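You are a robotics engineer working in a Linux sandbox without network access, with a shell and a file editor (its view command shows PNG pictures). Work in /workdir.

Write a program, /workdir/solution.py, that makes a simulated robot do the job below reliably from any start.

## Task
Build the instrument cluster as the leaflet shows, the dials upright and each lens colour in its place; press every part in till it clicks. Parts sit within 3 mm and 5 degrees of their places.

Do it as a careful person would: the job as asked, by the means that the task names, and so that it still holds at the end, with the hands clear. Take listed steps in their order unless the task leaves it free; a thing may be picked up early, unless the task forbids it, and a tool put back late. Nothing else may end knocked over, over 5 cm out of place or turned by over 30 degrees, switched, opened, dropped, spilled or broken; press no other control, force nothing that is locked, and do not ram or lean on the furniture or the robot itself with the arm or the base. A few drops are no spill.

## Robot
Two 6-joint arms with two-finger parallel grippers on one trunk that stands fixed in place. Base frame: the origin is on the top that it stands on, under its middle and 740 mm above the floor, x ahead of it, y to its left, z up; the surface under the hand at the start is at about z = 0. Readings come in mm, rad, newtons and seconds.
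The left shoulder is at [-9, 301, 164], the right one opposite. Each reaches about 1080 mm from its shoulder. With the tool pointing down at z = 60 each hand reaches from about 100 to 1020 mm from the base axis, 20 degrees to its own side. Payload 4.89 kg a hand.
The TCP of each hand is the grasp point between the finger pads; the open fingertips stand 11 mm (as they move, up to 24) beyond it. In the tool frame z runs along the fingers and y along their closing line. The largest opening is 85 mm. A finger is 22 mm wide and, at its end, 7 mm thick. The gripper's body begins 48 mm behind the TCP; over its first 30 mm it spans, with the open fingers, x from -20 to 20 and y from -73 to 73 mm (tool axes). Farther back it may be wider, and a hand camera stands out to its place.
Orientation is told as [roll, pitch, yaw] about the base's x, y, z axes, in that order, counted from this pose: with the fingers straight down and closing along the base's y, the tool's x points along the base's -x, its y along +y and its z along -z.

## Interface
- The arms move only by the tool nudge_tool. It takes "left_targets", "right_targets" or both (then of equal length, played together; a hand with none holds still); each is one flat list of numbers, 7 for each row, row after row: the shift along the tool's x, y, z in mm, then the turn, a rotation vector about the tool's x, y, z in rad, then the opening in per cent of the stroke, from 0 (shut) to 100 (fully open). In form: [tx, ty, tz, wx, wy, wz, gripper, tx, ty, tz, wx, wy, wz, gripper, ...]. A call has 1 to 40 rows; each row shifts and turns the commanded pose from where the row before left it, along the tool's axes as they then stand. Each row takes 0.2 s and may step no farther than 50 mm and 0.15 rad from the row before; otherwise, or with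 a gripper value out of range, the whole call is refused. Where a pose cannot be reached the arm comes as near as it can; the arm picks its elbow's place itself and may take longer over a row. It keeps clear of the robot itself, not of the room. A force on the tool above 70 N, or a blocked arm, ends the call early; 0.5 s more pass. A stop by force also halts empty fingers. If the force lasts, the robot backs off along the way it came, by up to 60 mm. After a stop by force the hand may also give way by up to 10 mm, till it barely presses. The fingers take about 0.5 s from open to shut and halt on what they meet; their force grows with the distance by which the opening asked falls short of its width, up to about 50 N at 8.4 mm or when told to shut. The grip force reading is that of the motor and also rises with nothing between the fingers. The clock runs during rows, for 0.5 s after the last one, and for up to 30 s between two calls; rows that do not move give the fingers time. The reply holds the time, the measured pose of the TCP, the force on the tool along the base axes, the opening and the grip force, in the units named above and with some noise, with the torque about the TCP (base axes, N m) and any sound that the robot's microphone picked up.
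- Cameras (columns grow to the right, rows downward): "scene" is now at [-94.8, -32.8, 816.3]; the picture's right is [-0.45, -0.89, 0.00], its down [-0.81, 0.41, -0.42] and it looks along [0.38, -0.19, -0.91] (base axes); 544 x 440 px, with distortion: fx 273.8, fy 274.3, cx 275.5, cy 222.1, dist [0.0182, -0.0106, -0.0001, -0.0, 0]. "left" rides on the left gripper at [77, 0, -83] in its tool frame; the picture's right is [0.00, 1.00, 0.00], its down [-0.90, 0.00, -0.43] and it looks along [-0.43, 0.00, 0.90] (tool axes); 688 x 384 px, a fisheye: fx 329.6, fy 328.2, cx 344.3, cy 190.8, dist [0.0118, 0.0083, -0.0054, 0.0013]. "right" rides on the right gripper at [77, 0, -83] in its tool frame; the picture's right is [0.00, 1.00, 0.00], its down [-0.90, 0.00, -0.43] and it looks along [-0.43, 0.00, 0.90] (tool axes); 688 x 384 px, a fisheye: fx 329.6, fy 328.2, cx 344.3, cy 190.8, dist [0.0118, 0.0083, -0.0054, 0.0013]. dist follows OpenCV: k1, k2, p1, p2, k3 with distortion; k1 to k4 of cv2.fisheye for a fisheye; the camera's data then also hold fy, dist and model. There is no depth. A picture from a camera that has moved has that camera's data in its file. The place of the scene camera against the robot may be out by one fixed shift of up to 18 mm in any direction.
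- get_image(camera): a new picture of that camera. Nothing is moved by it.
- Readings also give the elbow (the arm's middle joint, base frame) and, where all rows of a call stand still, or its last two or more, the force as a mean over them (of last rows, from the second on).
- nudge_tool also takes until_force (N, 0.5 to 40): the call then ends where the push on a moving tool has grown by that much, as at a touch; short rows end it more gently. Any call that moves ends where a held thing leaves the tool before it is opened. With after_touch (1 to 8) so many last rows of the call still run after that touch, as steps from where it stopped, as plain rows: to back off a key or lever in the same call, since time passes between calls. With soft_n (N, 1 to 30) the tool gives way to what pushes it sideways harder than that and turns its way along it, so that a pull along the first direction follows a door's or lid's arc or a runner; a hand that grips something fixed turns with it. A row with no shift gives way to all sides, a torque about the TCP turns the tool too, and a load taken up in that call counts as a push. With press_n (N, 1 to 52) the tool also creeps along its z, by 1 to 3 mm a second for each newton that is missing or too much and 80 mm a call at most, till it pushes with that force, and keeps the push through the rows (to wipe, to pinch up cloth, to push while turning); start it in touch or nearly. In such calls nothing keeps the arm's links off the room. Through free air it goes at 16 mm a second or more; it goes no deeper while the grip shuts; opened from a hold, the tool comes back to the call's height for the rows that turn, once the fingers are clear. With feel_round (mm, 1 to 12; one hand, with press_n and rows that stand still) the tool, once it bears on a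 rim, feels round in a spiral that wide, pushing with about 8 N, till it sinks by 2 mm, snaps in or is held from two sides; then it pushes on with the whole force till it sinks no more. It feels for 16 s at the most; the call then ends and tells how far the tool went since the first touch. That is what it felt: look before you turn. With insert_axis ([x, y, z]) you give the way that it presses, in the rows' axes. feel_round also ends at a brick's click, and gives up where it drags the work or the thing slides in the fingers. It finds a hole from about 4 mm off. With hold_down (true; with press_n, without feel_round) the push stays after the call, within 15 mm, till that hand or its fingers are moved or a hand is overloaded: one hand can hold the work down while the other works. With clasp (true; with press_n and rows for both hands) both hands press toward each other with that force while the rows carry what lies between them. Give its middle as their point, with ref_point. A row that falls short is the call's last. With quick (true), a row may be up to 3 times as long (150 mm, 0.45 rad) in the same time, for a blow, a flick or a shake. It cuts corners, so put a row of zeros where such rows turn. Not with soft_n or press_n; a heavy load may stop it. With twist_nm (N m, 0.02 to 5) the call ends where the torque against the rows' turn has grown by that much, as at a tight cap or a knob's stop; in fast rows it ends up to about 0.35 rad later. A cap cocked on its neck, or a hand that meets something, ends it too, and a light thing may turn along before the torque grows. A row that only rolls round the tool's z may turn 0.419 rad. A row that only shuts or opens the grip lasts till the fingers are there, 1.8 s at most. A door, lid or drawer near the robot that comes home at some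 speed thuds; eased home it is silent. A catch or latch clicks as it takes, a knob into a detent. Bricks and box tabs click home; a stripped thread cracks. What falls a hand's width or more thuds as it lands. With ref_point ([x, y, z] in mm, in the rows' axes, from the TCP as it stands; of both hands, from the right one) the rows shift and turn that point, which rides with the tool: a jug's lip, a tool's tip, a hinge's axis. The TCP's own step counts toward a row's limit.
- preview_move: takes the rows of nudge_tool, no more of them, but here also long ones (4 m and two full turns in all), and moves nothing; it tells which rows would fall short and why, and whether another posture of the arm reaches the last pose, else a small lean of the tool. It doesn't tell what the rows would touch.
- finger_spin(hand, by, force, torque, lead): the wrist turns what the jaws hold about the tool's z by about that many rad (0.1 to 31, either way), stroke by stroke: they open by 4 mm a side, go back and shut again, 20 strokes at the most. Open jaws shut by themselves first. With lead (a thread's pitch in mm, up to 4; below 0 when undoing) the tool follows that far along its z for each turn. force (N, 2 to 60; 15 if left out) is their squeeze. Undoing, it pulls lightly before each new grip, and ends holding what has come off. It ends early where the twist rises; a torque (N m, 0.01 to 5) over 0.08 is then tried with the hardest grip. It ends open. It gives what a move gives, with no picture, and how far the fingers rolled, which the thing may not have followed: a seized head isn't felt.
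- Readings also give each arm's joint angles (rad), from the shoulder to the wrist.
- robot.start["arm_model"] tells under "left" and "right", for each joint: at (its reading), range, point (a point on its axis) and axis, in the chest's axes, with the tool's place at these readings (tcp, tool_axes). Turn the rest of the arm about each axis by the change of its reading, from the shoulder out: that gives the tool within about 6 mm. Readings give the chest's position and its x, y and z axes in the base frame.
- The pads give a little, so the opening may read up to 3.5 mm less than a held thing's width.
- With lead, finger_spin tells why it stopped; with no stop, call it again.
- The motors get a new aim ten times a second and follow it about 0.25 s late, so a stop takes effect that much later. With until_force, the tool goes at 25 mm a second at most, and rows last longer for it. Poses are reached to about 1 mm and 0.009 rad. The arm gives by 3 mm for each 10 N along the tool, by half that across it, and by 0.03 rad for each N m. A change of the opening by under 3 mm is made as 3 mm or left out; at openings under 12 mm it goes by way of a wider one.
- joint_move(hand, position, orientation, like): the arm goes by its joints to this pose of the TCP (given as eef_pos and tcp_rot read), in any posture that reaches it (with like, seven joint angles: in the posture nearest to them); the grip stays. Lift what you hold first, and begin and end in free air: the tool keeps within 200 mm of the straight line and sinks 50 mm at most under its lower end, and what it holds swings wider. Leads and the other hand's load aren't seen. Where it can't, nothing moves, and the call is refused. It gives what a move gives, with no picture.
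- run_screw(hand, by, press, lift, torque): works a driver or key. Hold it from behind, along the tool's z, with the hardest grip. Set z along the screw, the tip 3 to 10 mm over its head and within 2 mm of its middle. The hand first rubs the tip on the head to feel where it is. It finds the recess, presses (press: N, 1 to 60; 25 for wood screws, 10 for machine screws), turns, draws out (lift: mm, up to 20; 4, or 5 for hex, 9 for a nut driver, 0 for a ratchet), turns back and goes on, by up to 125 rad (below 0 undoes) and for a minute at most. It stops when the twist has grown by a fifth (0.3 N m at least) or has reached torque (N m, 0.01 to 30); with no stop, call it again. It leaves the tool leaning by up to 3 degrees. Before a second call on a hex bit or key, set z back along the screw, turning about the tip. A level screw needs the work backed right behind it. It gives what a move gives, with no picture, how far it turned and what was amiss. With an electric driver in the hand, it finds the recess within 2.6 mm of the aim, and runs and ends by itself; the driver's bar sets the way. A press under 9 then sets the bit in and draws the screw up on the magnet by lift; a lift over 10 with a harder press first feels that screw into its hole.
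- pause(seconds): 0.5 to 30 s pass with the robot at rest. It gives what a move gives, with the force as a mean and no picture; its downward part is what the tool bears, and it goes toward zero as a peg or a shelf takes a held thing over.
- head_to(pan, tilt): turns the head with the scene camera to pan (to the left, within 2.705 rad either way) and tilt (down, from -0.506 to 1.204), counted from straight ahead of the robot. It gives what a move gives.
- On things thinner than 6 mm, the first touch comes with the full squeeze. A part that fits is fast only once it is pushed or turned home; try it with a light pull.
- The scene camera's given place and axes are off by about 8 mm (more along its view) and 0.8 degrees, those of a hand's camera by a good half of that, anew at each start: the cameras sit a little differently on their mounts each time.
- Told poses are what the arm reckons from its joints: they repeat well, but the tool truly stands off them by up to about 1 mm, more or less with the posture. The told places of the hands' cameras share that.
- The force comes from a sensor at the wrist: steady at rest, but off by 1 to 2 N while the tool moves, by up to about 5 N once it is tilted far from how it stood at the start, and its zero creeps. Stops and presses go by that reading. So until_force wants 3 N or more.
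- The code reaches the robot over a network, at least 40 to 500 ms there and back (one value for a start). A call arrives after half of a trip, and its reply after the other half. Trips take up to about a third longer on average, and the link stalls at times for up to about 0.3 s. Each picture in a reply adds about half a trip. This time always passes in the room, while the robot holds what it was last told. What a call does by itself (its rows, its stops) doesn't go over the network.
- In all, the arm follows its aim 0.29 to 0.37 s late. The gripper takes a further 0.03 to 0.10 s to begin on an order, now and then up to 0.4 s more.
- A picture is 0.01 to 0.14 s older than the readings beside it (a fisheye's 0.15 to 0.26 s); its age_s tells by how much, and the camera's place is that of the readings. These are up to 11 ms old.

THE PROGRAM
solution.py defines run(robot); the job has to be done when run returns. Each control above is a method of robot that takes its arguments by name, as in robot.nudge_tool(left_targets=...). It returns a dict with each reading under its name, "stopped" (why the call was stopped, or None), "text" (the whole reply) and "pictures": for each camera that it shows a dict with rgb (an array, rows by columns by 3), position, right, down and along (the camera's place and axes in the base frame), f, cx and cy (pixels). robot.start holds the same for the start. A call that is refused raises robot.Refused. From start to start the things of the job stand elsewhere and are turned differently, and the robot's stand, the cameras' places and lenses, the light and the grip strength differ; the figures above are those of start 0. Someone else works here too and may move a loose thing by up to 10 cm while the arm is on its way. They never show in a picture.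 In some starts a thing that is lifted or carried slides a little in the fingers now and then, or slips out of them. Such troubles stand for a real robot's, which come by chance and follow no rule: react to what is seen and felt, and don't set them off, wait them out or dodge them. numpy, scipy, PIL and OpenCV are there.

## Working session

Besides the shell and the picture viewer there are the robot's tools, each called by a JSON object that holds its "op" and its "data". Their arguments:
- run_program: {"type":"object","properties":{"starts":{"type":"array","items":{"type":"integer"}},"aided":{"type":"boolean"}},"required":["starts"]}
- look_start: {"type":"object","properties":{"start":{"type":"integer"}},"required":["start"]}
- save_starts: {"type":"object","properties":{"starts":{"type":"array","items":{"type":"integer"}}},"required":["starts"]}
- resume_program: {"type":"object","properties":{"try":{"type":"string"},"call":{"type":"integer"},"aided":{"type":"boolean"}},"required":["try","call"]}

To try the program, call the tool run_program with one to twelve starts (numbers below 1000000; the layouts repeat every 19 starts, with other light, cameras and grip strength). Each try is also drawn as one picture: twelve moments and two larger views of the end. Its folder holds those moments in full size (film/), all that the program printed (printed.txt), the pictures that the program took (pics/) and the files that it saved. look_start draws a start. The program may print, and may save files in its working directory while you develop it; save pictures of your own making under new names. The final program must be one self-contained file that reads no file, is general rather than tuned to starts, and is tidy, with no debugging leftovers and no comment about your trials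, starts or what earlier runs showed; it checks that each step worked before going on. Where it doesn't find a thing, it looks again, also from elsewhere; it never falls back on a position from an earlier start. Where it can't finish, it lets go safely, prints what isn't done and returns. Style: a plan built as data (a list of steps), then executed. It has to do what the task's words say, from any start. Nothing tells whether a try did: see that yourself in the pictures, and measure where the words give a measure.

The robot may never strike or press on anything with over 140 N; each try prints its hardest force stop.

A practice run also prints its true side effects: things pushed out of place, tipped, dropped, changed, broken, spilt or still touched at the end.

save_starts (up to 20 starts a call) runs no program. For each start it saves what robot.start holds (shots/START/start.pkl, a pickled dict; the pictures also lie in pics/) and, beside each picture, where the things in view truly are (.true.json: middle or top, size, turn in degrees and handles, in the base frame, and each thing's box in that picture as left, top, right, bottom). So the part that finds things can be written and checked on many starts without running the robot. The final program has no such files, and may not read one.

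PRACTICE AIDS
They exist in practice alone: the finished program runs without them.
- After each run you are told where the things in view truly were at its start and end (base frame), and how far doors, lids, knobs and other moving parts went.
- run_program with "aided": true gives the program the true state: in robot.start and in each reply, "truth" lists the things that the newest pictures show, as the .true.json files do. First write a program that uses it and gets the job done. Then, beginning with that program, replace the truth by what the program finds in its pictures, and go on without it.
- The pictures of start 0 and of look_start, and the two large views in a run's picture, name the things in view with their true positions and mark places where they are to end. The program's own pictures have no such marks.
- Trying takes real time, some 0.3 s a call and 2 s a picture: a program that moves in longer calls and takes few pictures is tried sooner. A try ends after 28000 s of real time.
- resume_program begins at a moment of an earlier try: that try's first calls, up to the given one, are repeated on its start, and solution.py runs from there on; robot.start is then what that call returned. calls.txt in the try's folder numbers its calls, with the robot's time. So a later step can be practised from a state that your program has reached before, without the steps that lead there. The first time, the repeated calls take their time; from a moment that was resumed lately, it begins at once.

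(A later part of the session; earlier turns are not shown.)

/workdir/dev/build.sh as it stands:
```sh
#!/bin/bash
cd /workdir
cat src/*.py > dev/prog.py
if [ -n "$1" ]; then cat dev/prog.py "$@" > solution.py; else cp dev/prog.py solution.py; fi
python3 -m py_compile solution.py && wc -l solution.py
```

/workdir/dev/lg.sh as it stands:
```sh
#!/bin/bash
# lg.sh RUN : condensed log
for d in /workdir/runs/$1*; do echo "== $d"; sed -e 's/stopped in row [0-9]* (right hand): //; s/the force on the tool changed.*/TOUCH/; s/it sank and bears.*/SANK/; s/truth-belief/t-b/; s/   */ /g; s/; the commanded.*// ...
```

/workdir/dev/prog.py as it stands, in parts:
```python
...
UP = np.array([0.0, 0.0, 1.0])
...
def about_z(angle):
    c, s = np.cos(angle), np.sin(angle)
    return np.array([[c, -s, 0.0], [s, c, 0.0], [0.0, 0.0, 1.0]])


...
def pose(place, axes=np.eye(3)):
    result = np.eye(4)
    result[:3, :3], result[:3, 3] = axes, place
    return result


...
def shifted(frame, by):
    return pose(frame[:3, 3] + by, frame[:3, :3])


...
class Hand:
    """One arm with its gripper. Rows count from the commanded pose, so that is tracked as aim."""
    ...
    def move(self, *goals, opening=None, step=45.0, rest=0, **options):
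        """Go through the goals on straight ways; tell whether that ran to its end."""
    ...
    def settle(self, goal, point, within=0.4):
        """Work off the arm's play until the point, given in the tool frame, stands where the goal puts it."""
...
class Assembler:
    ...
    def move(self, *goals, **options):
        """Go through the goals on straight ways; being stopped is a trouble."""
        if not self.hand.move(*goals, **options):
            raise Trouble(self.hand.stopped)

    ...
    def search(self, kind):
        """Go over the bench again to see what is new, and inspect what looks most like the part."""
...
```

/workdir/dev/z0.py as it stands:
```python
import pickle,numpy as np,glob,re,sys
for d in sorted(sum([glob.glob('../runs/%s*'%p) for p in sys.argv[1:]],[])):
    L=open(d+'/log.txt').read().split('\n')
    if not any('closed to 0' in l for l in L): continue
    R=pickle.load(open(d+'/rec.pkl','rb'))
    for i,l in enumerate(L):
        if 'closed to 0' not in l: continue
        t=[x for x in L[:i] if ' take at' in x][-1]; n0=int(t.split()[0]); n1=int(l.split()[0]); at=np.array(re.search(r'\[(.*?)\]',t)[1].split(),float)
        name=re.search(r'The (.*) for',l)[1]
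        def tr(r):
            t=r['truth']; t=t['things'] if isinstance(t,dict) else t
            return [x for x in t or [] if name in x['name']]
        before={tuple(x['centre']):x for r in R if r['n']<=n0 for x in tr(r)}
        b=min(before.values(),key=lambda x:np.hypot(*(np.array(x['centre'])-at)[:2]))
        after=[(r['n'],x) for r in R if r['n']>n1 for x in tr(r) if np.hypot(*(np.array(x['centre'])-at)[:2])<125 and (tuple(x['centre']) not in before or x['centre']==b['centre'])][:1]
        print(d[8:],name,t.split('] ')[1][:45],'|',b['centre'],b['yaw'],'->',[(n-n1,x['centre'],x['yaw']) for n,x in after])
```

{"op": "run_program", "data": {"starts": [117,118,119,120,121,122,123,124,125,134], "aided": true}}

```text
start 117: the program ran to its end; ended at 945 s after 507 calls; force stops 0; side effects: none; picture: runs/054_start117/film.png
truly, at the start (base frame, mm): warning bulb middle [271.0, -221.0, 6.0], turned -144.0 degrees; warning bulb middle [182.0, -126.0, 6.0], turned 10.0 degrees; warning bulb middle [313.0, -121.0, 6.0], turned 28.0 degrees; warning bulb middle [272.0, -266.0, 6.0], turned -171.0 degrees; warning bulb middle [431.0, -140.0, 6.0], turned -6.0 degrees; speedometer middle [230.0, 47.0, 13.0], turned -71.0 degrees; fuel gauge middle [413.0, -64.0, 13.0], turned -79.0 degrees; cluster cover middle [226.0, -470.0, 20.0], turned -154.0 degrees; large bezel middle [326.0, -24.0, 7.0], turned -86.0 degrees; small bezel middle [135.0, -208.0, 7.0], turned 133.0 degrees; orange lens middle [430.0, -207.0, 8.0], turned 115.0 degrees; green lens middle [384.0, -414.0, 8.0], turned -32.0 degrees; blue lens middle [123.0, -290.0, 8.0], turned -139.0 degrees; red lens middle [450.0, -256.0, 8.0], turned 45.0 degrees; orange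 lens middle [470.0, -380.0, 8.0], turned 124.0 degrees; clutch spring middle [285.0, -741.0, 12.0], turned -90.0 degrees
truly, at the end (base frame, mm): warning bulb middle [307.0, -223.0, 32.0], turned 61.0 degrees; warning bulb middle [307.0, -255.0, 32.0], turned 59.0 degrees; warning bulb middle [307.0, -319.0, 32.0], turned 59.0 degrees; warning bulb middle [307.0, -191.0, 32.0], turned -29.0 degrees; warning bulb middle [307.0, -287.0, 32.0], turned 59.0 degrees; speedometer middle [356.0, -220.0, 29.0], turned -92.0 degrees; fuel gauge middle [356.0, -297.0, 29.0], turned -90.0 degrees; cluster cover middle [339.0, -255.0, 42.0], turned -90.0 degrees; large bezel middle [354.0, -220.0, 50.0], turned -113.0 degrees; small bezel middle [354.0, -297.0, 50.0], turned 74.0 degrees; orange lens middle [307.0, -319.0, 51.0], turned 41.0 degrees; green lens middle [307.0, -223.0, 51.0], turned 13.0 degrees; blue lens middle [307.0, -255.0, 51.0], turned -34.0 degrees; red lens middle [307.0, -287.0, 51.0], turned 45.0 degrees; orange lens middle [307.0, -191.0, 51.0], turned 80.0 degrees; leaflet middle [615.0, -270.0, 133.0], turned -90.0 degrees
calls 507 clock 944.5 cpu 69

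start 118: the program ran to its end; ended at 989 s after 572 calls; force stops 0; side effects: none; picture: runs/054_start118/film.png
truly, at the start (base frame, mm): warning bulb middle [473.0, -341.0, 6.0], turned -93.0 degrees; warning bulb middle [439.0, -194.0, 6.0], turned 142.0 degrees; warning bulb middle [105.0, -231.0, 6.0], turned -17.0 degrees; warning bulb middle [155.0, -270.0, 6.0], turned -141.0 degrees; warning bulb middle [187.0, -107.0, 6.0], turned 96.0 degrees; speedometer middle [226.0, 12.0, 13.0], turned -152.0 degrees; fuel gauge middle [316.0, 4.0, 13.0], turned 137.0 degrees; cluster cover middle [296.0, -454.0, 20.0], turned -98.0 degrees; large bezel middle [440.0, -70.0, 7.0], turned 114.0 degrees; small bezel middle [98.0, -169.0, 7.0], turned -138.0 degrees; orange lens middle [319.0, -70.0, 8.0], turned -90.0 degrees; green lens middle [167.0, -513.0, 8.0], turned -13.0 degrees; blue lens middle [256.0, -332.0, 8.0], turned 113.0 degrees; red lens middle [455.0, -271.0, 8.0], turned -29.0 degrees; orange lens middle [447.0, -436.0, 8.0], turned -110.0 degrees; leaflet middle [609.0, -251.0, 133.0], turned -86.0 degrees
truly, at the end (base frame, mm): warning bulb middle [307.0, -255.0, 32.0], turned 59.0 degrees; warning bulb middle [307.0, -223.0, 32.0], turned 60.0 degrees; warning bulb middle [307.0, -287.0, 32.0], turned 63.0 degrees; warning bulb middle [307.0, -319.0, 32.0], turned 58.0 degrees; speedometer middle [356.0, -220.0, 29.0], turned -91.0 degrees; fuel gauge middle [356.0, -297.0, 29.0], turned -87.0 degrees; cluster cover middle [339.0, -255.0, 42.0], turned -90.0 degrees; large bezel middle [354.0, -220.0, 50.0], turned 100.0 degrees; small bezel middle [354.0, -297.0, 50.0], turned 179.0 degrees; orange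 lens middle [307.0, -319.0, 51.0], turned -169.0 degrees; green lens middle [307.0, -223.0, 51.0], turned -178.0 degrees; blue lens middle [307.0, -255.0, 51.0], turned -22.0 degrees; red lens middle [307.0, -287.0, 51.0], turned -29.0 degrees; orange lens middle [307.0, -191.0, 51.0], turned -141.0 degrees; leaflet middle [609.0, -251.0, 133.0], turned -86.0 degrees; friction plate middle [275.0, -635.0, 12.0], turned -90.0 degrees
calls 572 clock 988.6 cpu 94

start 119: the program ran to its end; ended at 923 s after 494 calls; force stops 0; side effects: none; picture: runs/054_start119/film.png
truly, at the start (base frame, mm): warning bulb middle [414.0, -70.0, 6.0], turned 108.0 degrees; warning bulb middle [200.0, -293.0, 6.0], turned 103.0 degrees; warning bulb middle [244.0, -69.0, 6.0], turned -20.0 degrees; warning bulb middle [427.0, -136.0, 6.0], turned 33.0 degrees; warning bulb middle [195.0, -477.0, 6.0], turned -141.0 degrees; speedometer middle [221.0, -164.0, 13.0], turned -164.0 degrees; fuel gauge middle [257.0, -268.0, 13.0], turned 158.0 degrees; cluster cover middle [282.0, -522.0, 20.0], turned -92.0 degrees; large bezel middle [345.0, -162.0, 7.0], turned 82.0 degrees; small bezel middle [426.0, -242.0, 7.0], turned 54.0 degrees; orange lens middle [284.0, -170.0, 8.0], turned -77.0 degrees; green lens middle [379.0, -434.0, 8.0], turned -113.0 degrees; blue lens middle [155.0, -308.0, 8.0], turned 48.0 degrees; red lens middle [497.0, -506.0, 8.0], turned 18.0 degrees; orange lens middle [434.0, -432.0, 8.0], turned -36.0 degrees; footrest nut middle [313.0, 35.0, 7.0], turned -90.0 degrees
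truly, at the end (base frame, mm): warning bulb middle [307.0, -369.0, 32.0], turned 59.0 degrees; warning bulb middle [307.0, -273.0, 32.0], turned 58.0 degrees; warning bulb middle [307.0, -305.0, 32.0], turned 59.0 degrees; warning bulb middle [307.0, -241.0, 32.0], turned -75.0 degrees; warning bulb middle [307.0, -337.0, 32.0], turned -6.0 degrees; speedometer middle [356.0, -270.0, 29.0], turned -88.0 degrees; fuel gauge middle [356.0, -347.0, 29.0], turned -90.0 degrees; cluster cover middle [339.0, -305.0, 42.0], turned -90.0 degrees; large bezel middle [354.0, -270.0, 50.0], turned 24.0 degrees; small bezel middle [354.0, -347.0, 50.0], turned 40.0 degrees; orange lens middle [307.0, -241.0, 51.0], turned -168.0 degrees; green lens middle [307.0, -273.0, 51.0], turned -83.0 degrees; blue lens middle [307.0, -305.0, 51.0], turned 48.0 degrees; red lens middle [307.0, -337.0, 51.0], turned 33.0 degrees; orange lens middle [307.0, -369.0, 51.0], turned -66.0 degrees; leaflet middle [610.0, -258.0, 133.0], turned -90.0 degrees
The green lens for hole 2: the fingers closed to 0 mm instead of 22.
calls 494 clock 922.9 cpu 73

start 120: the program ran to its end; ended at 837 s after 494 calls; force stops 0; side effects: none; picture: runs/054_start120/film.png
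truly, at the start (base frame, mm): warning bulb middle [319.0, -131.0, 6.0], turned -156.0 degrees; warning bulb middle [416.0, -217.0, 6.0], turned 112.0 degrees; warning bulb middle [190.0, -336.0, 6.0], turned -8.0 degrees; warning bulb middle [256.0, -336.0, 6.0], turned -100.0 degrees; warning bulb middle [340.0, -565.0, 6.0], turned -85.0 degrees; speedometer middle [128.0, -113.0, 13.0], turned 83.0 degrees; fuel gauge middle [468.0, -259.0, 13.0], turned -172.0 degrees; cluster cover middle [218.0, -553.0, 20.0], turned -45.0 degrees; large bezel middle [449.0, -355.0, 7.0], turned 160.0 degrees; small bezel middle [320.0, -189.0, 7.0], turned 13.0 degrees; orange lens middle [455.0, -525.0, 8.0], turned 30.0 degrees; green lens middle [396.0, -529.0, 8.0], turned 12.0 degrees; blue lens middle [463.0, -572.0, 8.0], turned -109.0 degrees; red lens middle [138.0, -309.0, 8.0], turned 129.0 degrees; orange lens middle [421.0, -613.0, 8.0], turned -105.0 degrees; footrest nut middle [313.0, -15.0, 7.0], turned -90.0 degrees
truly, at the end (base frame, mm): warning bulb middle [307.0, -419.0, 32.0], turned 60.0 degrees; warning bulb middle [307.0, -355.0, 32.0], turned 59.0 degrees; warning bulb middle [307.0, -291.0, 32.0], turned 44.0 degrees; warning bulb middle [307.0, -323.0, 32.0], turned 59.0 degrees; warning bulb middle [307.0, -387.0, 32.0], turned 60.0 degrees; speedometer middle [356.0, -320.0, 29.0], turned -88.0 degrees; fuel gauge middle [356.0, -397.0, 29.0], turned -89.0 degrees; cluster cover middle [339.0, -355.0, 42.0], turned -90.0 degrees; large bezel middle [354.0, -320.0, 50.0], turned 176.0 degrees; small bezel middle [354.0, -397.0, 50.0], turned -15.0 degrees; orange lens middle [308.0, -419.0, 51.0], turned 0.0 degrees; green lens middle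 [307.0, -323.0, 51.0], turned 43.0 degrees; blue lens middle [307.0, -355.0, 51.0], turned -124.0 degrees; red lens middle [307.0, -387.0, 51.0], turned 174.0 degrees; orange lens middle [307.0, -291.0, 51.0], turned -120.0 degrees; leaflet middle [609.0, -383.0, 133.0], turned -91.0 degrees
calls 494 clock 836.8 cpu 68

start 121: the program ran to its end; ended at 842 s after 511 calls; force stops 0; side effects: none; picture: runs/054_start121/film.png
truly, at the start (base frame, mm): warning bulb middle [254.0, -77.0, 6.0], turned -51.0 degrees; warning bulb middle [257.0, -347.0, 6.0], turned 150.0 degrees; warning bulb middle [307.0, -102.0, 6.0], turned 29.0 degrees; warning bulb middle [169.0, -329.0, 6.0], turned -93.0 degrees; warning bulb middle [195.0, -386.0, 6.0], turned -102.0 degrees; speedometer middle [125.0, -21.0, 13.0], turned -143.0 degrees; fuel gauge middle [444.0, -109.0, 13.0], turned -24.0 degrees; cluster cover middle [280.0, -462.0, 20.0], turned -91.0 degrees; large bezel middle [118.0, -232.0, 7.0], turned -43.0 degrees; small bezel middle [432.0, -221.0, 7.0], turned -81.0 degrees; orange lens middle [442.0, -425.0, 8.0], turned -49.0 degrees; green lens middle [153.0, -384.0, 8.0], turned -134.0 degrees; blue lens middle [461.0, -301.0, 8.0], turned 42.0 degrees; red lens middle [272.0, -220.0, 8.0], turned -39.0 degrees; orange lens middle [429.0, -375.0, 8.0], turned 27.0 degrees; leaflet middle [608.0, -210.0, 133.0], turned -92.0 degrees
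truly, at the end (base frame, mm): warning bulb middle [307.0, -223.0, 32.0], turned 59.0 degrees; warning bulb middle [307.0, -319.0, 32.0], turned 58.0 degrees; warning bulb middle [307.0, -255.0, 32.0], turned 58.0 degrees; warning bulb middle [307.0, -287.0, 32.0], turned 61.0 degrees; warning bulb middle [307.0, -191.0, 32.0], turned -76.0 degrees; speedometer middle [356.0, -220.0, 29.0], turned -88.0 degrees; fuel gauge middle [356.0, -297.0, 29.0], turned -90.0 degrees; cluster cover middle [339.0, -255.0, 42.0], turned -90.0 degrees; large bezel middle [354.0, -220.0, 50.0], turned -144.0 degrees; small bezel middle [354.0, -297.0, 50.0], turned -95.0 degrees; orange lens middle [307.0, -191.0, 51.0], turned -93.0 degrees; green lens middle [307.0, -223.0, 51.0], turned -179.0 degrees; blue lens middle [307.0, -255.0, 51.0], turned 103.0 degrees; red lens middle [307.0, -287.0, 51.0], turned -54.0 degrees; orange lens middle [307.0, -319.0, 51.0], turned -17.0 degrees; leaflet middle [608.0, -210.0, 133.0], turned -92.0 degrees
calls 511 clock 841.6 cpu 70

start 122: the program ran to its end; ended at 1111 s after 672 calls; force stops 0; side effects: none; picture: runs/054_start122/film.png
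truly, at the start (base frame, mm): warning bulb middle [132.0, -281.0, 6.0], turned -135.0 degrees; warning bulb middle [450.0, -268.0, 6.0], turned -133.0 degrees; warning bulb middle [250.0, -333.0, 6.0], turned 77.0 degrees; warning bulb middle [329.0, -65.0, 6.0], turned -62.0 degrees; warning bulb middle [179.0, -308.0, 6.0], turned 164.0 degrees; speedometer middle [210.0, -85.0, 13.0], turned -179.0 degrees; fuel gauge middle [440.0, 12.0, 13.0], turned 13.0 degrees; cluster cover middle [211.0, -461.0, 20.0], turned -125.0 degrees; large bezel middle [110.0, -19.0, 7.0], turned 40.0 degrees; small bezel middle [414.0, -86.0, 7.0], turned 152.0 degrees; orange lens middle [153.0, -223.0, 8.0], turned -123.0 degrees; green lens middle [443.0, -379.0, 8.0], turned 109.0 degrees; blue lens middle [252.0, -229.0, 8.0], turned -13.0 degrees; red lens middle [383.0, -494.0, 8.0], turned -39.0 degrees; orange lens middle [422.0, -437.0, 8.0], turned 14.0 degrees; clutch spring middle [285.0, -741.0, 12.0], turned -90.0 degrees
truly, at the end (base frame, mm): warning bulb middle [307.0, -319.0, 32.0], turned 61.0 degrees; warning bulb middle [307.0, -287.0, 32.0], turned 59.0 degrees; warning bulb middle [307.0, -191.0, 32.0], turned 58.0 degrees; warning bulb middle [307.0, -255.0, 32.0], turned 61.0 degrees; warning bulb middle [307.0, -223.0, 32.0], turned 58.0 degrees; speedometer middle [356.0, -220.0, 29.0], turned -88.0 degrees; fuel gauge middle [356.0, -297.0, 29.0], turned -94.0 degrees; cluster cover middle [339.0, -255.0, 42.0], turned -90.0 degrees; large bezel middle [354.0, -220.0, 50.0], turned -139.0 degrees; small bezel middle [354.0, -297.0, 50.0], turned 124.0 degrees; orange lens middle [307.0, -191.0, 51.0], turned 121.0 degrees; green lens middle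 [307.0, -223.0, 51.0], turned 140.0 degrees; blue lens middle [307.0, -255.0, 51.0], turned 47.0 degrees; red lens middle [307.0, -287.0, 51.0], turned -8.0 degrees; orange lens middle [307.0, -319.0, 51.0], turned -16.0 degrees; leaflet middle [599.0, -245.0, 133.0], turned -90.0 degrees
The large bezel for the left window: stopped in row 10 (right hand): the held thing left the tool; the commanded pose is now the measured one.
The small bezel for the right window: the fingers closed to 0 mm instead of 48.
calls 672 clock 1110.9 cpu 110

start 123: the program ran to its end; ended at 843 s after 543 calls; force stops 0; side effects: none; picture: runs/054_start123/film.png
truly, at the start (base frame, mm): warning bulb middle [185.0, -194.0, 6.0], turned 46.0 degrees; warning bulb middle [400.0, 0.0, 6.0], turned 134.0 degrees; warning bulb middle [188.0, -339.0, 6.0], turned 37.0 degrees; warning bulb middle [149.0, 13.0, 6.0], turned 3.0 degrees; speedometer middle [266.0, -82.0, 13.0], turned 173.0 degrees; fuel gauge middle [229.0, 63.0, 13.0], turned -147.0 degrees; cluster cover middle [231.0, -456.0, 20.0], turned 18.0 degrees; large bezel middle [466.0, -149.0, 7.0], turned 25.0 degrees; small bezel middle [163.0, -130.0, 7.0], turned -9.0 degrees; orange lens middle [480.0, -387.0, 8.0], turned 8.0 degrees; green lens middle [263.0, -348.0, 8.0], turned -143.0 degrees; blue lens middle [433.0, -216.0, 8.0], turned -178.0 degrees; red lens middle [442.0, -261.0, 8.0], turned -61.0 degrees; orange lens middle [379.0, -96.0, 8.0], turned 19.0 degrees; leaflet middle [625.0, -283.0, 133.0], turned -92.0 degrees; footrest washer middle [398.0, 195.0, 12.0], turned -90.0 degrees
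truly, at the end (base frame, mm): warning bulb middle [307.0, -255.0, 32.0], turned 59.0 degrees; warning bulb middle [307.0, -319.0, 32.0], turned 59.0 degrees; warning bulb middle [307.0, -223.0, 32.0], turned 58.0 degrees; warning bulb middle [307.0, -287.0, 32.0], turned 61.0 degrees; warning bulb middle [307.0, -191.0, 32.0], turned -75.0 degrees; speedometer middle [356.0, -220.0, 31.0], turned -90.0 degrees; fuel gauge middle [356.0, -297.0, 29.0], turned -89.0 degrees; cluster cover middle [339.0, -255.0, 42.0], turned -90.0 degrees; large bezel middle [466.0, -149.0, 7.0], turned 25.0 degrees; small bezel middle [163.0, -130.0, 7.0], turned -9.0 degrees; orange lens middle [480.0, -387.0, 8.0], turned 8.0 degrees; green lens middle [263.0, -348.0, 8.0], turned -143.0 degrees; blue lens middle [433.0, -216.0, 8.0], turned -178.0 degrees; red lens middle [442.0, -261.0, 8.0], turned -61.0 degrees; orange lens middle [379.0, -96.0, 8.0], turned 19.0 degrees; leaflet middle [625.0, -283.0, 133.0], turned -92.0 degrees
Stopped: the cover would not go into the housing.
Not done: the large bezel is not in the left window.
Not done: the small bezel is not in the right window.
Not done: the green lens is not in hole 2.
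Not done: the red lens is not in hole 4.
Not done: the orange lens is not in hole 1.
Not done: the blue lens is not in hole 3.
Not done: the orange lens is not in hole 5.
calls 543 clock 842.6 cpu 58

start 124: the program ran to its end; ended at 906 s after 552 calls; force stops 1, the hardest at 70 N; side effects: none; picture: runs/054_start124/film.png
truly, at the start (base frame, mm): warning bulb middle [223.0, -116.0, 6.0], turned 9.0 degrees; warning bulb middle [167.0, -381.0, 6.0], turned -146.0 degrees; warning bulb middle [137.0, -262.0, 6.0], turned -123.0 degrees; warning bulb middle [338.0, -433.0, 6.0], turned 74.0 degrees; warning bulb middle [454.0, -268.0, 6.0], turned -67.0 degrees; speedometer middle [75.0, -157.0, 13.0], turned -16.0 degrees; fuel gauge middle [407.0, 26.0, 13.0], turned 37.0 degrees; cluster cover middle [217.0, -497.0, 20.0], turned -7.0 degrees; large bezel middle [405.0, -76.0, 7.0], turned -32.0 degrees; small bezel middle [462.0, -182.0, 7.0], turned 20.0 degrees; orange lens middle [439.0, -322.0, 8.0], turned -83.0 degrees; green lens middle [157.0, -335.0, 8.0], turned 144.0 degrees; blue lens middle [390.0, -449.0, 8.0], turned 49.0 degrees; red lens middle [382.0, -511.0, 8.0], turned 33.0 degrees; orange lens middle [261.0, -347.0, 8.0], turned -31.0 degrees; clutch spring middle [285.0, -741.0, 12.0], turned -90.0 degrees
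truly, at the end (base frame, mm): warning bulb middle [307.0, -191.0, 32.0], turned -28.0 degrees; warning bulb middle [307.0, -223.0, 32.0], turned 59.0 degrees; warning bulb middle [307.0, -287.0, 32.0], turned 60.0 degrees; warning bulb middle [307.0, -255.0, 32.0], turned 59.0 degrees; warning bulb middle [307.0, -319.0, 32.0], turned 59.0 degrees; speedometer middle [356.0, -220.0, 29.0], turned -91.0 degrees; fuel gauge middle [356.0, -297.0, 29.0], turned -89.0 degrees; cluster cover middle [339.0, -255.0, 42.0], turned -90.0 degrees; large bezel middle [354.0, -220.0, 50.0], turned -45.0 degrees; small bezel middle [354.0, -297.0, 50.0], turned 8.0 degrees; orange lens middle [308.0, -191.0, 51.0], turned -144.0 degrees; green lens middle [307.0, -223.0, 51.0], turned -96.0 degrees; blue lens middle [307.0, -255.0, 51.0], turned 140.0 degrees; red lens middle [307.0, -287.0, 51.0], turned 79.0 degrees; orange lens middle [307.0, -319.0, 51.0], turned -105.0 degrees; leaflet middle [613.0, -224.0, 133.0], turned -88.0 degrees
calls 552 clock 905.5 cpu 68

start 125: the program ran to its end; ended at 1054 s after 518 calls; force stops 0; side effects: none; picture: runs/054_start125/film.png
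truly, at the start (base frame, mm): warning bulb middle [471.0, -220.0, 6.0], turned -57.0 degrees; warning bulb middle [292.0, 40.0, 6.0], turned 74.0 degrees; warning bulb middle [194.0, -18.0, 6.0], turned 161.0 degrees; warning bulb middle [136.0, 7.0, 6.0], turned -112.0 degrees; warning bulb middle [487.0, -329.0, 6.0], turned -162.0 degrees; speedometer middle [121.0, -102.0, 13.0], turned 123.0 degrees; fuel gauge middle [431.0, -44.0, 13.0], turned -157.0 degrees; cluster cover middle [281.0, -453.0, 20.0], turned 172.0 degrees; large bezel middle [264.0, -66.0, 7.0], turned -70.0 degrees; small bezel middle [418.0, -154.0, 7.0], turned -31.0 degrees; orange lens middle [294.0, -130.0, 8.0], turned 91.0 degrees; green lens middle [441.0, -321.0, 8.0], turned -67.0 degrees; blue lens middle [262.0, -193.0, 8.0], turned 179.0 degrees; red lens middle [271.0, -310.0, 8.0], turned -90.0 degrees; orange lens middle [410.0, -447.0, 8.0], turned -55.0 degrees; leaflet middle [622.0, -305.0, 133.0], turned -89.0 degrees
truly, at the end (base frame, mm): warning bulb middle [307.0, -223.0, 32.0], turned 59.0 degrees; warning bulb middle [307.0, -255.0, 32.0], turned 59.0 degrees; warning bulb middle [307.0, -191.0, 32.0], turned -68.0 degrees; warning bulb middle [307.0, -319.0, 32.0], turned 60.0 degrees; warning bulb middle [307.0, -287.0, 32.0], turned 58.0 degrees; speedometer middle [356.0, -220.0, 29.0], turned -89.0 degrees; fuel gauge middle [356.0, -297.0, 29.0], turned -88.0 degrees; cluster cover middle [339.0, -255.0, 42.0], turned -90.0 degrees; large bezel middle [354.0, -220.0, 50.0], turned -98.0 degrees; small bezel middle [354.0, -297.0, 50.0], turned -45.0 degrees; orange lens middle [307.0, -319.0, 51.0], turned -43.0 degrees; green lens middle [307.0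, -223.0, 51.0], turned -52.0 degrees; blue lens middle [307.0, -255.0, 51.0], turned -136.0 degrees; red lens middle [307.0, -287.0, 51.0], turned -75.0 degrees; orange lens middle [307.0, -191.0, 51.0], turned 35.0 degrees; leaflet middle [622.0, -305.0, 133.0], turned -89.0 degrees
The bulb for socket 5: the fingers closed to 0 mm instead of 24.
calls 518 clock 1054.2 cpu 71

start 134: the program ran to its end; ended at 916 s after 511 calls; force stops 0; side effects: none; picture: runs/054_start134/film.png
truly, at the start (base frame, mm): warning bulb middle [372.0, -549.0, 6.0], turned 87.0 degrees; warning bulb middle [137.0, -163.0, 6.0], turned -65.0 degrees; warning bulb middle [178.0, -226.0, 6.0], turned 170.0 degrees; warning bulb middle [222.0, -374.0, 6.0], turned 46.0 degrees; warning bulb middle [131.0, -326.0, 6.0], turned -70.0 degrees; speedometer middle [221.0, -161.0, 13.0], turned -116.0 degrees; fuel gauge middle [340.0, -258.0, 13.0], turned 54.0 degrees; cluster cover middle [107.0, -567.0, 20.0], turned 175.0 degrees; large bezel middle [338.0, -163.0, 7.0], turned 163.0 degrees; small bezel middle [387.0, -409.0, 7.0], turned -114.0 degrees; orange lens middle [124.0, -281.0, 8.0], turned -69.0 degrees; green lens middle [345.0, -588.0, 8.0], turned -179.0 degrees; blue lens middle [268.0, -647.0, 8.0], turned 17.0 degrees; red lens middle [397.0, -659.0, 8.0], turned 10.0 degrees; orange lens middle [421.0, -545.0, 8.0], turned -163.0 degrees; footrest washer middle [348.0, 45.0, 12.0], turned -90.0 degrees
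truly, at the end (base frame, mm): warning bulb middle [257.0, -469.0, 32.0], turned 59.0 degrees; warning bulb middle [257.0, -437.0, 32.0], turned 1.0 degrees; warning bulb middle [257.0, -373.0, 32.0], turned 58.0 degrees; warning bulb middle [257.0, -341.0, 32.0], turned 44.0 degrees; warning bulb middle [257.0, -405.0, 32.0], turned 13.0 degrees; speedometer middle [306.0, -370.0, 29.0], turned -88.0 degrees; fuel gauge middle [306.0, -447.0, 29.0], turned -88.0 degrees; cluster cover middle [289.0, -405.0, 42.0], turned -90.0 degrees; large bezel middle [304.0, -370.0, 50.0], turned 135.0 degrees; small bezel middle [304.0, -447.0, 50.0], turned -112.0 degrees; orange lens middle [257.0, -469.0, 51.0], turned -24.0 degrees; green lens middle [257.0, -373.0, 51.0], turned -104.0 degrees; blue lens middle [257.0, -405.0, 51.0], turned 152.0 degrees; red lens middle [257.0, -437.0, 51.0], turned 85.0 degrees; orange lens middle [258.0, -341.0, 51.0], turned -58.0 degrees; leaflet middle [565.0, -422.0, 133.0], turned -92.0 degrees
calls 511 clock 916.2 cpu 69
```

```bash
cd /workdir; dev/lg.sh 054_start123 | sed -n '/STEP speedo/,$p' | head -60 | cut -c1-170; echo; dev/lg.sh 054_start124 | grep -B8 -A8 -E "above 70|limit|70 N" | cut -c1-190; cd dev; python3 z0.py 054
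```

```text
 238 428 STEP speedometer the left well
 242 435 take at [266 -81 1] az33 lean0.00 w55 fit1 edge0 room5.0 free40 score 0.90
 245 441 down miss [ 0.2 0.2 -0.3] speedometer free40
 247 442 gripped 55.5
 251 451 {'until_force': 5} [ 354.2 -219.6 60.6] F [0. 0. 0.] w 55.5 [] TOUCH
 251 451 lowered at [ 354 -220 16] az-229 lean0.00 w55 fit1 edge0 room5.0 free40 miss [ 0.5 0.2 10.5]
 252 457 {'press_n': 48, 'feel_round': 4} [ 352.4 -218.6 53.6] F [-1. -0. 1.] w 55.2 [] SANK
 253 460 {'press_n': 52} [ 352.5 -218.6 44.7] F [-15. -5. 49.] w 54.9 [] 
 254 462 release miss [-1.4 0.1 -5.2] F [3. 4. 3.]
 267 481 {'until_force': 5} [ 353.2 -220.1 70.6] F [-0. -1. -1.] w 37.2 [] TOUCH
 267 481 lowered at [ 354 -220 16] DRAG[0. 0. 0.] az15 lean0.00 w37 fit0 edge0 room5.0 free40 miss [-0.8 -0.2 5.6]
 268 483 {'press_n': 31.2} [ 353.3 -220. 69.6] F [-10. -2. 32.] w 35.7 [] 
 269 486 {'press_n': 52} [ 352.9 -220. 69. ] F [-16. -4. 52.] w 36.9 [] 
 270 488 {} [ 351. -220.9 68.8] F [-0. 0. -1.] w 37.2 [] the held thing left the tool
 273 491 {'until_force': 5} [ 351.2 -220.9 66.2] F [-0. -0. 0.] w 37.2 [] TOUCH
 275 492 PRESS_HOME speedometer True
 275 492 STEP fuel gauge the right well
 279 497 take at [227 64 1] az73 lean0.00 w45 fit1 edge0 room5.0 free40 score 0.94
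 282 504 down miss [ 0.5 0.5 -0. ] fuel gauge free40
 284 506 gripped 45.6
 287 516 {'until_force': 5} [ 353.8 -296.1 54.5] F [-1. -0. 1.] w 45.6 [] TOUCH
 287 516 lowered at [ 354 -297 16] az-230 lean0.00 w45 fit1 edge0 room5.0 free40 miss [0.1 0.2 2.3]
 288 524 {'press_n': 48, 'feel_round': 4} [ 353.9 -296.5 53.3] F [-1. 0. -0.] w 45.6 ['heard: snap'] SANK
 289 524 release miss [ 0.1 -0.3 1.1] F [-1. -0. -1.]
 292 527 STEP cover the housing
 296 535 take at [ 232 -457 1] az18 lean0.15 w50 fit0 edge0 room5.0 free40 score 0.84
 299 542 down miss [-1. 0.1 0.8] cover free40
 302 546 gripped 50.1
 305 551 {'until_force': 5} [ 424.7 -505.7 37.7] F [ 0. -0. 0.] w 50.1 [] TOUCH
 305 551 lowered at [ 400 -460 1] az-30 lean0.15 w50 fit0 edge0 room5.0 free40 miss [-0.3 -0.1 -0.2]
 305 551 release miss [-0.4 -0.2 -0.3] F [ 0. -0. 0.]
 312 559 take at [ 400 -460 1] az59 lean0.00 w35 fit1 edge0 room5.0 free40 score 0.88
 315 567 down miss [-0.1 0.7 0.9] cover free40
 317 569 gripped 35.1
 325 583 {'until_force': 5} [ 354.5 -261.5 68.6] F [-1. 0. 0.] w 35.1 [] TOUCH
 325 583 lowered at [ 338 -255 22] az0 lean0.00 w35 fit1 edge0 room2.7 free40 miss [-0.1 0. 2. ]
 326 591 {'press_n': 48, 'feel_round': 4} [ 354.2 -261.4 66.7] F [-0. -1. 1.] w 35.1 [] SANK
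 327 594 {'press_n': 52} [ 354.2 -261.4 65.8] F [-15. -3. 50.] w 35.1 ['heard: snap'] 
 328 595 {} [ 353.4 -261.6 66.1] F [5. 0. 3.] w 35.1 ['heard: pop'] 
 328 595 release miss [-1.1 0.3 -0.5] F [5. 0. 3.]
 355 629 {'until_force': 5} [ 354.2 -261.3 72. ] F [-1. -1. 1.] w 0.0 [] TOUCH
 355 629 lowered at [ 338 -255 22] DRAG[0. 0. 0.] az0 lean0.00 w0 fit0 edge0 room5.0 free40 miss [ 0.1 -0.1 0.7]
 356 631 {'press_n': 31.2} [ 354.5 -261.3 71.8] F [-9. -2. 33.] w 0.0 ['heard: snap'] 
 357 632 {} [ 353.1 -261.5 72.2] F [ 2. -0. 2.] w 0.0 ['heard: pop'] 
 360 635 {'until_force': 5} [ 352.9 -261.3 72.1] F [-0. 0. 0.] w 0.0 [] TOUCH
 362 636 PRESS_HOME cover True
 368 644 {'until_force': 5} [ 354. -261.1 72.2] F [-1. -1. 1.] w 0.0 [] TOUCH
 368 644 lowered at [ 338 -255 22] DRAG[0. 0. 0.] az0 lean0.00 w0 fit0 edge0 room5.0 free40 miss [-0.1 0.1 0.9]
 369 646 {'press_n': 31.2} [ 354.3 -261.2 72. ] F [-8. 2. 32.] w 0.0 ['heard: snap'] 
 372 648 {} [ 352.6 -260.8 74.2] F [-0. -1. -1.] w 0.0 ['heard: pop'] 
 373 650 {'until_force': 5} [ 352.8 -260.9 72.1] F [ 0. -0. 0.] w 0.0 [] TOUCH
 375 651 PRESS_HOME cover True
 383 661 {'until_force': 5} [ 354.4 -260.8 72. ] F [ 0. -0. 1.] w 0.0 [] TOUCH
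 383 661 lowered at [ 338 -255 22] DRAG[0. 0. 0.] az0 lean0.00 w0 fit0 edge0 room5.0 free40 miss [0.3 0.4 0.7]
 384 663 {'press_n': 31.2} [ 354.5 -260.7 71.8] F [-9. -1. 33.] w 0.0 ['heard: snap'] 
 385 664 {} [ 353.8 -261.1 71.9] F [1. 0. 3.] w 0.0 ['heard: pop'] 
 388 667 {'until_force': 5} [ 353.7 -261.8 72.4] F [-1. -0. 1.] w 0.0 [] TOUCH
 390 668 PRESS_HOME cover True
 395 675 {'until_force': 5} [ 353.9 -260.9 72.2] F [-0. 0. 1.] w 0.0 [] TOUCH
 395 675 lowered at [ 338 -255 22] DRAG[0. 0. 0.] az0 lean0.00 w0 fit0 edge0 room5.0 free40 miss [-0.2 0.3 0.9]

 269 445 {'until_force': 5} [ 355.8 -219.9 59.7] F [ 0. 0. -1.] w 56.0 [] TOUCH
 269 445 lowered at [ 354 -219 16] az-12 lean0.00 w55 fit1 edge0 room5.0 free40 miss [ 0.5 -0.1 10.1]
 270 455 {'press_n': 48, 'feel_round': 4} [ 353.7 -219.8 43.8] F [-0. 0. -1.] w 56.0 [] SANK
 271 458 {'press_n': 52} [ 353.5 -219.9 43.1] F [-15. -3. 51.] w 56.0 [] 
 272 460 release miss [-2.8 -0.2 -6.1] F [4. 3. 6.]
 285 476 {'until_force': 5} [ 354.3 -219.6 66.5] F [-0. 0. 1.] w 36.8 [] TOUCH
 285 476 lowered at [ 354 -219 16] DRAG[0. 0. 0.] az15 lean0.00 w37 fit0 edge0 room5.0 free40 miss [-0. -0.2 1.4]
 286 478 {'press_n': 31.2} [ 354.3 -218.8 66. ] F [-6. -1. 29.] w 37.6 [] 
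 287 480 {'press_n': 52} [ 354. -219.1 65.5] F [-1. -0. 4.] w 35.6 ['heard: snap'] the force on the tool passed its limit at 70 N (the readings are from after the stop)
 291 483 {'until_force': 5} [ 353.9 -219.1 65.6] F [1. 1. 0.] w 35.6 [] TOUCH
 293 484 PRESS_HOME speedometer True
 293 484 STEP fuel gauge the right well
 297 490 take at [408 25 1] az77 lean0.00 w45 fit1 edge0 room5.0 free40 score 0.95
 300 497 down miss [ 0.1 0.1 -0.3] fuel gauge free40
 302 498 gripped 45.6
 309 512 {'until_force': 5} [ 354.7 -296.8 54.1] F [0. 0. 0.] w 45.6 [] TOUCH
 309 512 lowered at [ 354 -296 16] az-49 lean0.00 w45 fit1 edge0 room5.0 free40 miss [ 0.1 -0.3 2.3]
054_start119 green lens az-44 lean0.00 w22 fit1 edge0 room5.0 free40  | [379.0, -434.0, 8.0] -113.0 -> [(6, [328.0, -441.0, 8.0], -114.0)]
054_start122 small bezel az30 lean0.00 w48 fit1 edge0 room5.0 free40 s | [414.0, -86.0, 7.0] 152.0 -> [(6, [439.0, -35.0, 7.0], 152.0)]
054_start125 bulb az70 lean0.00 w24 fit0 edge0 room5.0 free40 s | [194.0, -18.0, 6.0] 161.0 -> [(6, [188.0, 82.0, 6.0], 85.0)]
```

```bash
cd /workdir; grep -h "down miss" runs/054*/log.txt | python3 -c "
import sys,re,numpy as np
v=np.array([re.search(r'\[(.*?)\]',l)[1].split() for l in sys.stdin],float); print(len(v), np.percentile(v,[0,2,10,50,90,98,100],axis=0).round(1).T)"; grep -c "PRESS_HOME" runs/054*/log.txt | cut -d/ -f2,3 | tr '\n' ' '; grep -h -E "heard: [^s]" runs/05[14]*/log.txt | cut -c1-200; dev/lg.sh 054_start122 | sed -n '/STEP large/,/STEP green/p' | cut -c1-150
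```

```text
207 [[-1.4 -0.9 -0.5  0.   0.5  0.9  1.2]
 [-1.  -0.8 -0.4  0.   0.5  0.9  1.3]
 [-1.1 -0.8 -0.5  0.   0.5  0.9  1.2]]
054_start117/log.txt:1 054_start118/log.txt:1 054_start119/log.txt:2 054_start120/log.txt:0 054_start121/log.txt:0 054_start122/log.txt:0 054_start123/log.txt:15 054_start124/log.txt:1 054_start125/log.txt:0 054_start134/log.txt:1  336   612     {} [ 353.9 -211.9   66.8] F [ 0. -0.  1.] w 45.9 ['heard: pop'] 
 344   611     {} [ 304.8 -211.6   66.9] F [-0.  0. -0.] w 46.4 ['heard: pop'] 
 328   595     {} [ 353.4 -261.6   66.1] F [5. 0. 3.] w 35.1 ['heard: pop'] 
 357   632     {} [ 353.1 -261.5   72.2] F [ 2. -0.  2.] w 0.0 ['heard: pop'] 
 372   648     {} [ 352.6 -260.8   74.2] F [-0. -1. -1.] w 0.0 ['heard: pop'] 
 385   664     {} [ 353.8 -261.1   71.9] F [1. 0. 3.] w 0.0 ['heard: pop'] 
 399   679     {} [ 352.5 -261.    74.1] F [-1.  0.  0.] w 0.0 ['heard: pop'] 
 414   697     {} [ 353.3 -261.4   72. ] F [1. 1. 2.] w 0.0 ['heard: pop'] 
 431   717     {} [ 353.5 -261.    72. ] F [ 1. -0.  2.] w 0.0 ['heard: pop'] 
 443   730     {} [ 353.8 -261.2   72.2] F [ 0. -0.  3.] w 0.0 ['heard: pop'] 
 456   745     {} [ 353.9 -261.4   72.1] F [ 1. -0.  3.] w 0.0 ['heard: pop'] 
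 471   762     {} [ 352.8 -261.    72.3] F [ 2. -1.  3.] w 0.0 ['heard: pop'] 
 484   777     {} [ 353.  -261.6   72.1] F [1. 0. 2.] w 0.0 ['heard: pop'] 
 497   792     {} [ 353.4 -261.2   72.2] F [1. 0. 2.] w 0.0 ['heard: pop'] 
 511   808     {} [ 353.6 -261.4   72.2] F [1. 0. 3.] w 0.0 ['heard: pop'] 
 525   823     {} [ 353.2 -261.4   74.6] F [-0. -0. -1.] w 0.0 ['heard: pop'] 
 536   836     {} [ 353.2 -261.9   72.2] F [2. 0. 2.] w 0.0 ['heard: pop'] 
 417 696 STEP large bezel the left window
 421 700 take at [110 -18 1] az-225 lean-0.45 w58 fit0 edge0 room5.0 free40 score 0.67
 425 708 down miss [-0.2 -0.4 -0.7] large bezel free40
 427 710 gripped 57.5
 429 712 {} [141.5 -25.1 40.5] F [ 0. -1. 10.] w 0.0 [] the held thing left the tool
 429 712 SAY The large bezel for the left window: the held thing left the tool
 431 714 LOCATE large bezel cpu 64
 431 714 SEARCH large bezel
 504 836 LOCATED large bezel [117.6 -25.6 8. ] axis [0. 0. 1.] tilt 0 score 3.0 TRUE {'centre': [117.0, -26.0, 7.0], 'yaw': 10.0, 'tilt': 0, 'foot_top
 504 836 RETRIEVED large bezel False
 509 851 take at [118 -25 1] az-210 lean-0.30 w58 fit0 edge0 room5.0 free40 score 0.80
 512 857 down miss [-0.9 -0.1 -0.4] large bezel free40
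 514 859 gripped 57.5
 518 865 {'until_force': 5} [143. -23.4 25.4] F [-1. -0. 1.] w 57.5 [] TOUCH
 518 865 lowered at [140 -20 1] az-240 lean-0.30 w58 fit0 edge0 room5.0 free40 miss [0.7 0.4 0.2]
 518 865 release miss [0.6 0.5 0.2] F [-1. -0. 1.]
 529 876 take at [140 -20 1] az-225 lean-0.15 w58 fit1 edge0 room5.0 free40 score 1.00
 532 881 down miss [-0.3 -0.2 -0.3] large bezel free40
 534 883 gripped 57.5
 538 893 {'until_force': 5} [ 356.1 -219.6 74.2] F [-1. -0. 0.] w 57.5 [] TOUCH
 538 893 lowered at [ 355 -220 45] az14 lean-0.15 w58 fit1 edge0 room5.0 free40 miss [ 0.1 -0.1 3. ]
 539 900 {'press_n': 45, 'feel_round': 4} [ 355.9 -219.4 69.3] F [-0. 0. 3.] w 57.5 ['heard: snap'] SANK
 540 900 release miss [-0.1 -0. -1.9] F [-0. 0. 1.]
 543 903 STEP small bezel the right window
 547 907 take at [414 -86 1] az30 lean0.00 w48 fit1 edge0 room5.0 free40 score 0.99
 550 912 down miss [-0.3 0. 0.2] small bezel free40
 553 917 SAY The small bezel for the right window: the fingers closed to 0 mm instead of 48.
 563 928 take at [439 -35 1] az30 lean0.00 w48 fit1 edge0 room5.0 free40 score 1.00
 566 934 down miss [ 0.1 0. -0.5] small bezel free40
 568 935 gripped 48.1
 571 943 {'until_force': 5} [ 354.8 -296.8 72.2] F [-0. -1. 1.] w 48.1 [] TOUCH
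 571 943 lowered at [ 355 -297 45] az0 lean0.00 w48 fit1 edge0 room4.2 free40 miss [0.2 0. 0.6]
 572 950 {'press_n': 45, 'feel_round': 4} [ 354.5 -297. 71. ] F [-0. 0. -1.] w 48.1 ['heard: snap'] SANK
 573 951 release miss [-0.1 -0.3 -0.6] F [-1. 0. -1.]
 576 954 STEP green lens hole 2
```

```bash
cd /workdir; for d in runs/0{30,33,45,47,51,54}*; do sed -n '/STEP speedo/,/STEP fuel/p' $d/log.txt | grep "lowered.*w55 fit1" | head -1 | sed -e 's/.*lowered at//; s/w55.*miss//' | sed "s|^|${d#runs/}|"; done | awk '{z=$NF; gsub(/]/,"",z); if (z=="") z=$(NF-1); print z, $0}' | sort -n | tail -22 | cut -c1-100; dev/lg.sh 054_start120 | sed -n '/STEP speedo/,/STEP cover/p' | cut -c1-150
cat > /tmp/probe.py <<'EOF'


def run(robot):
    h = Hand(robot, "right"); h.opening = 0.0
    top = h.pose; z0 = top[2, 3]
    def probe(dx, dy, yaw=0):
        goal = pose(top[:3, 3] + [dx, dy, 0], about_z(np.radians(yaw)) @ top[:3, :3])
        h.move(goal, rest=1); h.settle(goal, np.zeros(3), 0.2)
        h.move(shifted(h.aim, -12 * UP), step=2, until_force=3)
        print((dx, dy, yaw), (h.pose[:3, 3] - top[:3, 3] + [0, 0, 15]).round(1), 'TOUCH' if h.stopped else '', h.force.round())
        h.move(shifted(h.aim, (z0 - h.aim[2, 3]) * UP), step=5)
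    for a in [(0, 0), (-0.7, 0), (-1.4, 0), (-2.1, 0), (0, 0.8), (0, -0.8), (0, 1.6), (0, -1.6), (-0.7, 0, 3), (-0.7, 0, -3), (0.5, 0), (1, 0), (1.5, 0), (0, 0), (-0.7, 0, 6), (-0.7, 0, -6), (-2.8, 0), (0, 2.4), (0, -2.4), (0, 0)]: probe(*a)
EOF
dev/build.sh /tmp/probe.py
```

```text
2.2 051_start116 [ 355 -220   17] az37 lean0.00  [0.3 0.6 2.2]
2.3 051_start113 [ 354 -219   16] az50 lean0.00  [ 0.  -0.1  2.3]
2.4 030_start77 [ 304 -370   16] az50 lean0.00  [ 0.2 -0.   2.4]
3.5 045_start93 [ 354 -170   17] az-50 lean0.00  [-0.   0.   3.5]
9.7 054_start117 [ 354 -220   16] az37 lean0.00  [ 0.6 -0.4  9.7]
9.9 045_start87 [ 354 -220   16] az-142 lean0.00  [ 0.7 -0.   9.9]
10. 054_start118 [ 354 -220   16] az-229 lean0.00  [ 0.8  0.1 10. ]
10.1 030_start72 [ 354 -220   17] az-229 lean0.00  [ 0.4  0.  10.1]
10.1 033_start85 [ 354 -220   16] az-229 lean0.00  [ 0.3 -0.  10.1]
10.1 054_start124 [ 354 -219   16] az-12 lean0.00  [ 0.5 -0.1 10.1]
10.2 030_start73 [ 354 -220   17] az-142 lean0.00  [ 0.5 -0.6 10.2]
10.2 051_start111 [ 354 -220   16] az-142 lean0.00  [ 0.1 -0.2 10.2]
10.3 033_start96 [ 304 -370   16] az50 lean0.15  [ 0.7 -0.1 10.3]
10.3 051_start107 [ 304 -170   16] az-49 lean-0.15  [ 0.5  0.3 10.3]
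10.3 051_start112 [ 354 -170   17] az-50 lean0.00  [ 0.2  0.4 10.3]
10.4 030_start75 [ 355 -220   17] az49 lean0.00  [ 0.7  0.2 10.4]
10.4 047_start98 [ 354 -220   16] az37 lean0.00  [ 0.5  0.2 10.4]
10.5 030_start76 [ 304 -170   17] az49 lean-0.15  [ 0.5  0.2 10.5]
10.5 047_start101 [ 354 -320   16] az-129 lean0.00  [ 0.3  0.  10.5]
10.5 054_start123 [ 354 -220   16] az-229 lean0.00  [ 0.5  0.2 10.5]
10.6 033_start90 [ 304 -170   16] az-50 lean0.00  [ 0.1 -0.4 10.6]
10.8 047_start105 [ 354 -220   17] az-12 lean0.00  [ 0.4 -0.2 10.8]
 243 414 STEP speedometer the left well
 248 425 take at [ 130 -114 1] az41 lean0.00 w55 fit1 edge0 room5.0 free40 score 0.96
 251 431 down miss [ 0.5 -0. -0.2] speedometer free40
 253 433 gripped 55.7
 258 446 {'until_force': 5} [ 353.8 -320.3 51.9] F [0. 1. 1.] w 55.7 [] TOUCH
 258 446 lowered at [ 354 -320 16] az-129 lean0.00 w55 fit1 edge0 room5.0 free40 miss [-0.2 -0. 1.8]
 259 453 {'press_n': 48, 'feel_round': 4} [ 353.9 -320.4 50.5] F [0. 1. 1.] w 55.2 ['heard: snap'] SANK
 260 454 release miss [-0.2 -0.1 0.4] F [0. 1. 1.]
 263 456 STEP fuel gauge the right well
 267 462 take at [ 468 -258 1] az-31 lean0.00 w45 fit1 edge0 room5.0 free40 score 0.96
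 271 470 down miss [ 0.2 -0.1 0.7] fuel gauge free40
 273 471 gripped 45.5
 277 479 {'until_force': 5} [ 354.3 -396.8 55. ] F [1. 0. 1.] w 45.5 [] TOUCH
 277 479 lowered at [ 354 -397 16] az50 lean0.00 w45 fit1 edge0 room5.0 free40 miss [-0.1 0.1 2.1]
 278 485 {'press_n': 48, 'feel_round': 4} [ 354.5 -396.6 53.5] F [0. 2. 2.] w 45.5 ['heard: snap'] SANK
 279 486 release miss [-0.1 -0. 0.6] F [0. 1. 0.]
 282 489 STEP cover the housing
2009 solution.py
```

{"op": "resume_program", "data": {"try": "054_start120", "call": 257}}

```text
start 120: the program ran to its end; ended at 627 s after 157 calls; force stops 0; side effects: ic speedo is still touched; picture: runs/055_start120/film.png
truly, at the start (base frame, mm): warning bulb middle [319.0, -131.0, 6.0], turned -156.0 degrees; warning bulb middle [416.0, -217.0, 6.0], turned 112.0 degrees; warning bulb middle [190.0, -336.0, 6.0], turned -8.0 degrees; warning bulb middle [256.0, -336.0, 6.0], turned -100.0 degrees; warning bulb middle [340.0, -565.0, 6.0], turned -85.0 degrees; speedometer middle [128.0, -113.0, 13.0], turned 83.0 degrees; fuel gauge middle [468.0, -259.0, 13.0], turned -172.0 degrees; cluster cover middle [218.0, -553.0, 20.0], turned -45.0 degrees; large bezel middle [449.0, -355.0, 7.0], turned 160.0 degrees; small bezel middle [320.0, -189.0, 7.0], turned 13.0 degrees; orange lens middle [455.0, -525.0, 8.0], turned 30.0 degrees; green lens middle [396.0, -529.0, 8.0], turned 12.0 degrees; blue lens middle [463.0, -572.0, 8.0], turned -109.0 degrees; red lens middle [138.0, -309.0, 8.0], turned 129.0 degrees; orange lens middle [421.0, -613.0, 8.0], turned -105.0 degrees; footrest nut middle [313.0, -15.0, 7.0], turned -90.0 degrees
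truly, at the end (base frame, mm): warning bulb middle [307.0, -419.0, 32.0], turned 60.0 degrees; warning bulb middle [307.0, -355.0, 32.0], turned 59.0 degrees; warning bulb middle [307.0, -291.0, 32.0], turned 44.0 degrees; warning bulb middle [307.0, -323.0, 32.0], turned 59.0 degrees; warning bulb middle [307.0, -387.0, 32.0], turned 60.0 degrees; speedometer middle [356.0, -319.0, 44.0], turned -87.0 degrees; fuel gauge middle [468.0, -259.0, 13.0], turned -172.0 degrees; cluster cover middle [218.0, -553.0, 20.0], turned -45.0 degrees; large bezel middle [449.0, -355.0, 7.0], turned 160.0 degrees; small bezel middle [320.0, -189.0, 7.0], turned 13.0 degrees; orange lens middle [455.0, -525.0, 8.0], turned 30.0 degrees; green lens middle [396.0, -529.0, 8.0], turned 12.0 degrees; blue lens middle [463.0, -572.0, 8.0], turned -109.0 degrees; red lens middle [138.0, -309.0, 8.0], turned 129.0 degrees; orange lens middle [421.0, -613.0, 8.0], turned -105.0 degrees; leaflet middle [609.0, -383.0, 133.0], turned -91.0 degrees
(0, 0, 0) [-0.2 -0.1  3. ]  [ 0. -0. -0.]
(-0.7, 0, 0) [-1.3  0.1  5.3] TOUCH [ 0. -0. -0.]
(-1.4, 0, 0) [-1.6 -0.1  6.4] TOUCH [ 1.  0. -0.]
(-2.1, 0, 0) [-1.4  0.3  5.6] TOUCH [ 2. -0. -1.]
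(0, 0.8, 0) [-0.8  1.   6.7] TOUCH [0. 0. 1.]
(0, -0.8, 0) [-0.6 -1.3  5. ] TOUCH [0. 0. 0.]
(0, 1.6, 0) [ 0.6  1.4 10.2] TOUCH [0. 0. 1.]
(0, -1.6, 0) [-0.3 -0.9  4.6] TOUCH [0. 1. 0.]
(-0.7, 0, 3) [-0.7  0.5  6.7] TOUCH [-0.  0.  2.]
(-0.7, 0, -3) [-0.6  0.   3.7]  [1. 0. 1.]
(0.5, 0, 0) [0.5 0.  9.4] TOUCH [0. 0. 1.]
(1, 0, 0) [1.4 0.7 9.8] TOUCH [ 0. -0.  1.]
(1.5, 0, 0) [1.5 0.  9.6] TOUCH [-0.  1.  1.]
(0, 0, 0) [ 0.9 -0.5  9.4] TOUCH [-0.  0.  2.]
(-0.7, 0, 6) [-0.8  0.2  6.3] TOUCH [ 0. -0.  1.]
(-0.7, 0, -6) [-0.8  0.1  4.8] TOUCH [0. 0. 0.]
(-2.8, 0, 0) [-2.8  0.   7.4] TOUCH [1. 1. 0.]
(0, 2.4, 0) [0.3 2.4 9.3] TOUCH [-0.  0.  1.]
(0, -2.4, 0) [ 0.1 -1.3  9.1] TOUCH [-0.  0.  1.]
(0, 0, 0) [0.3 0.2 9.2] TOUCH [-0.  0.  2.]
```

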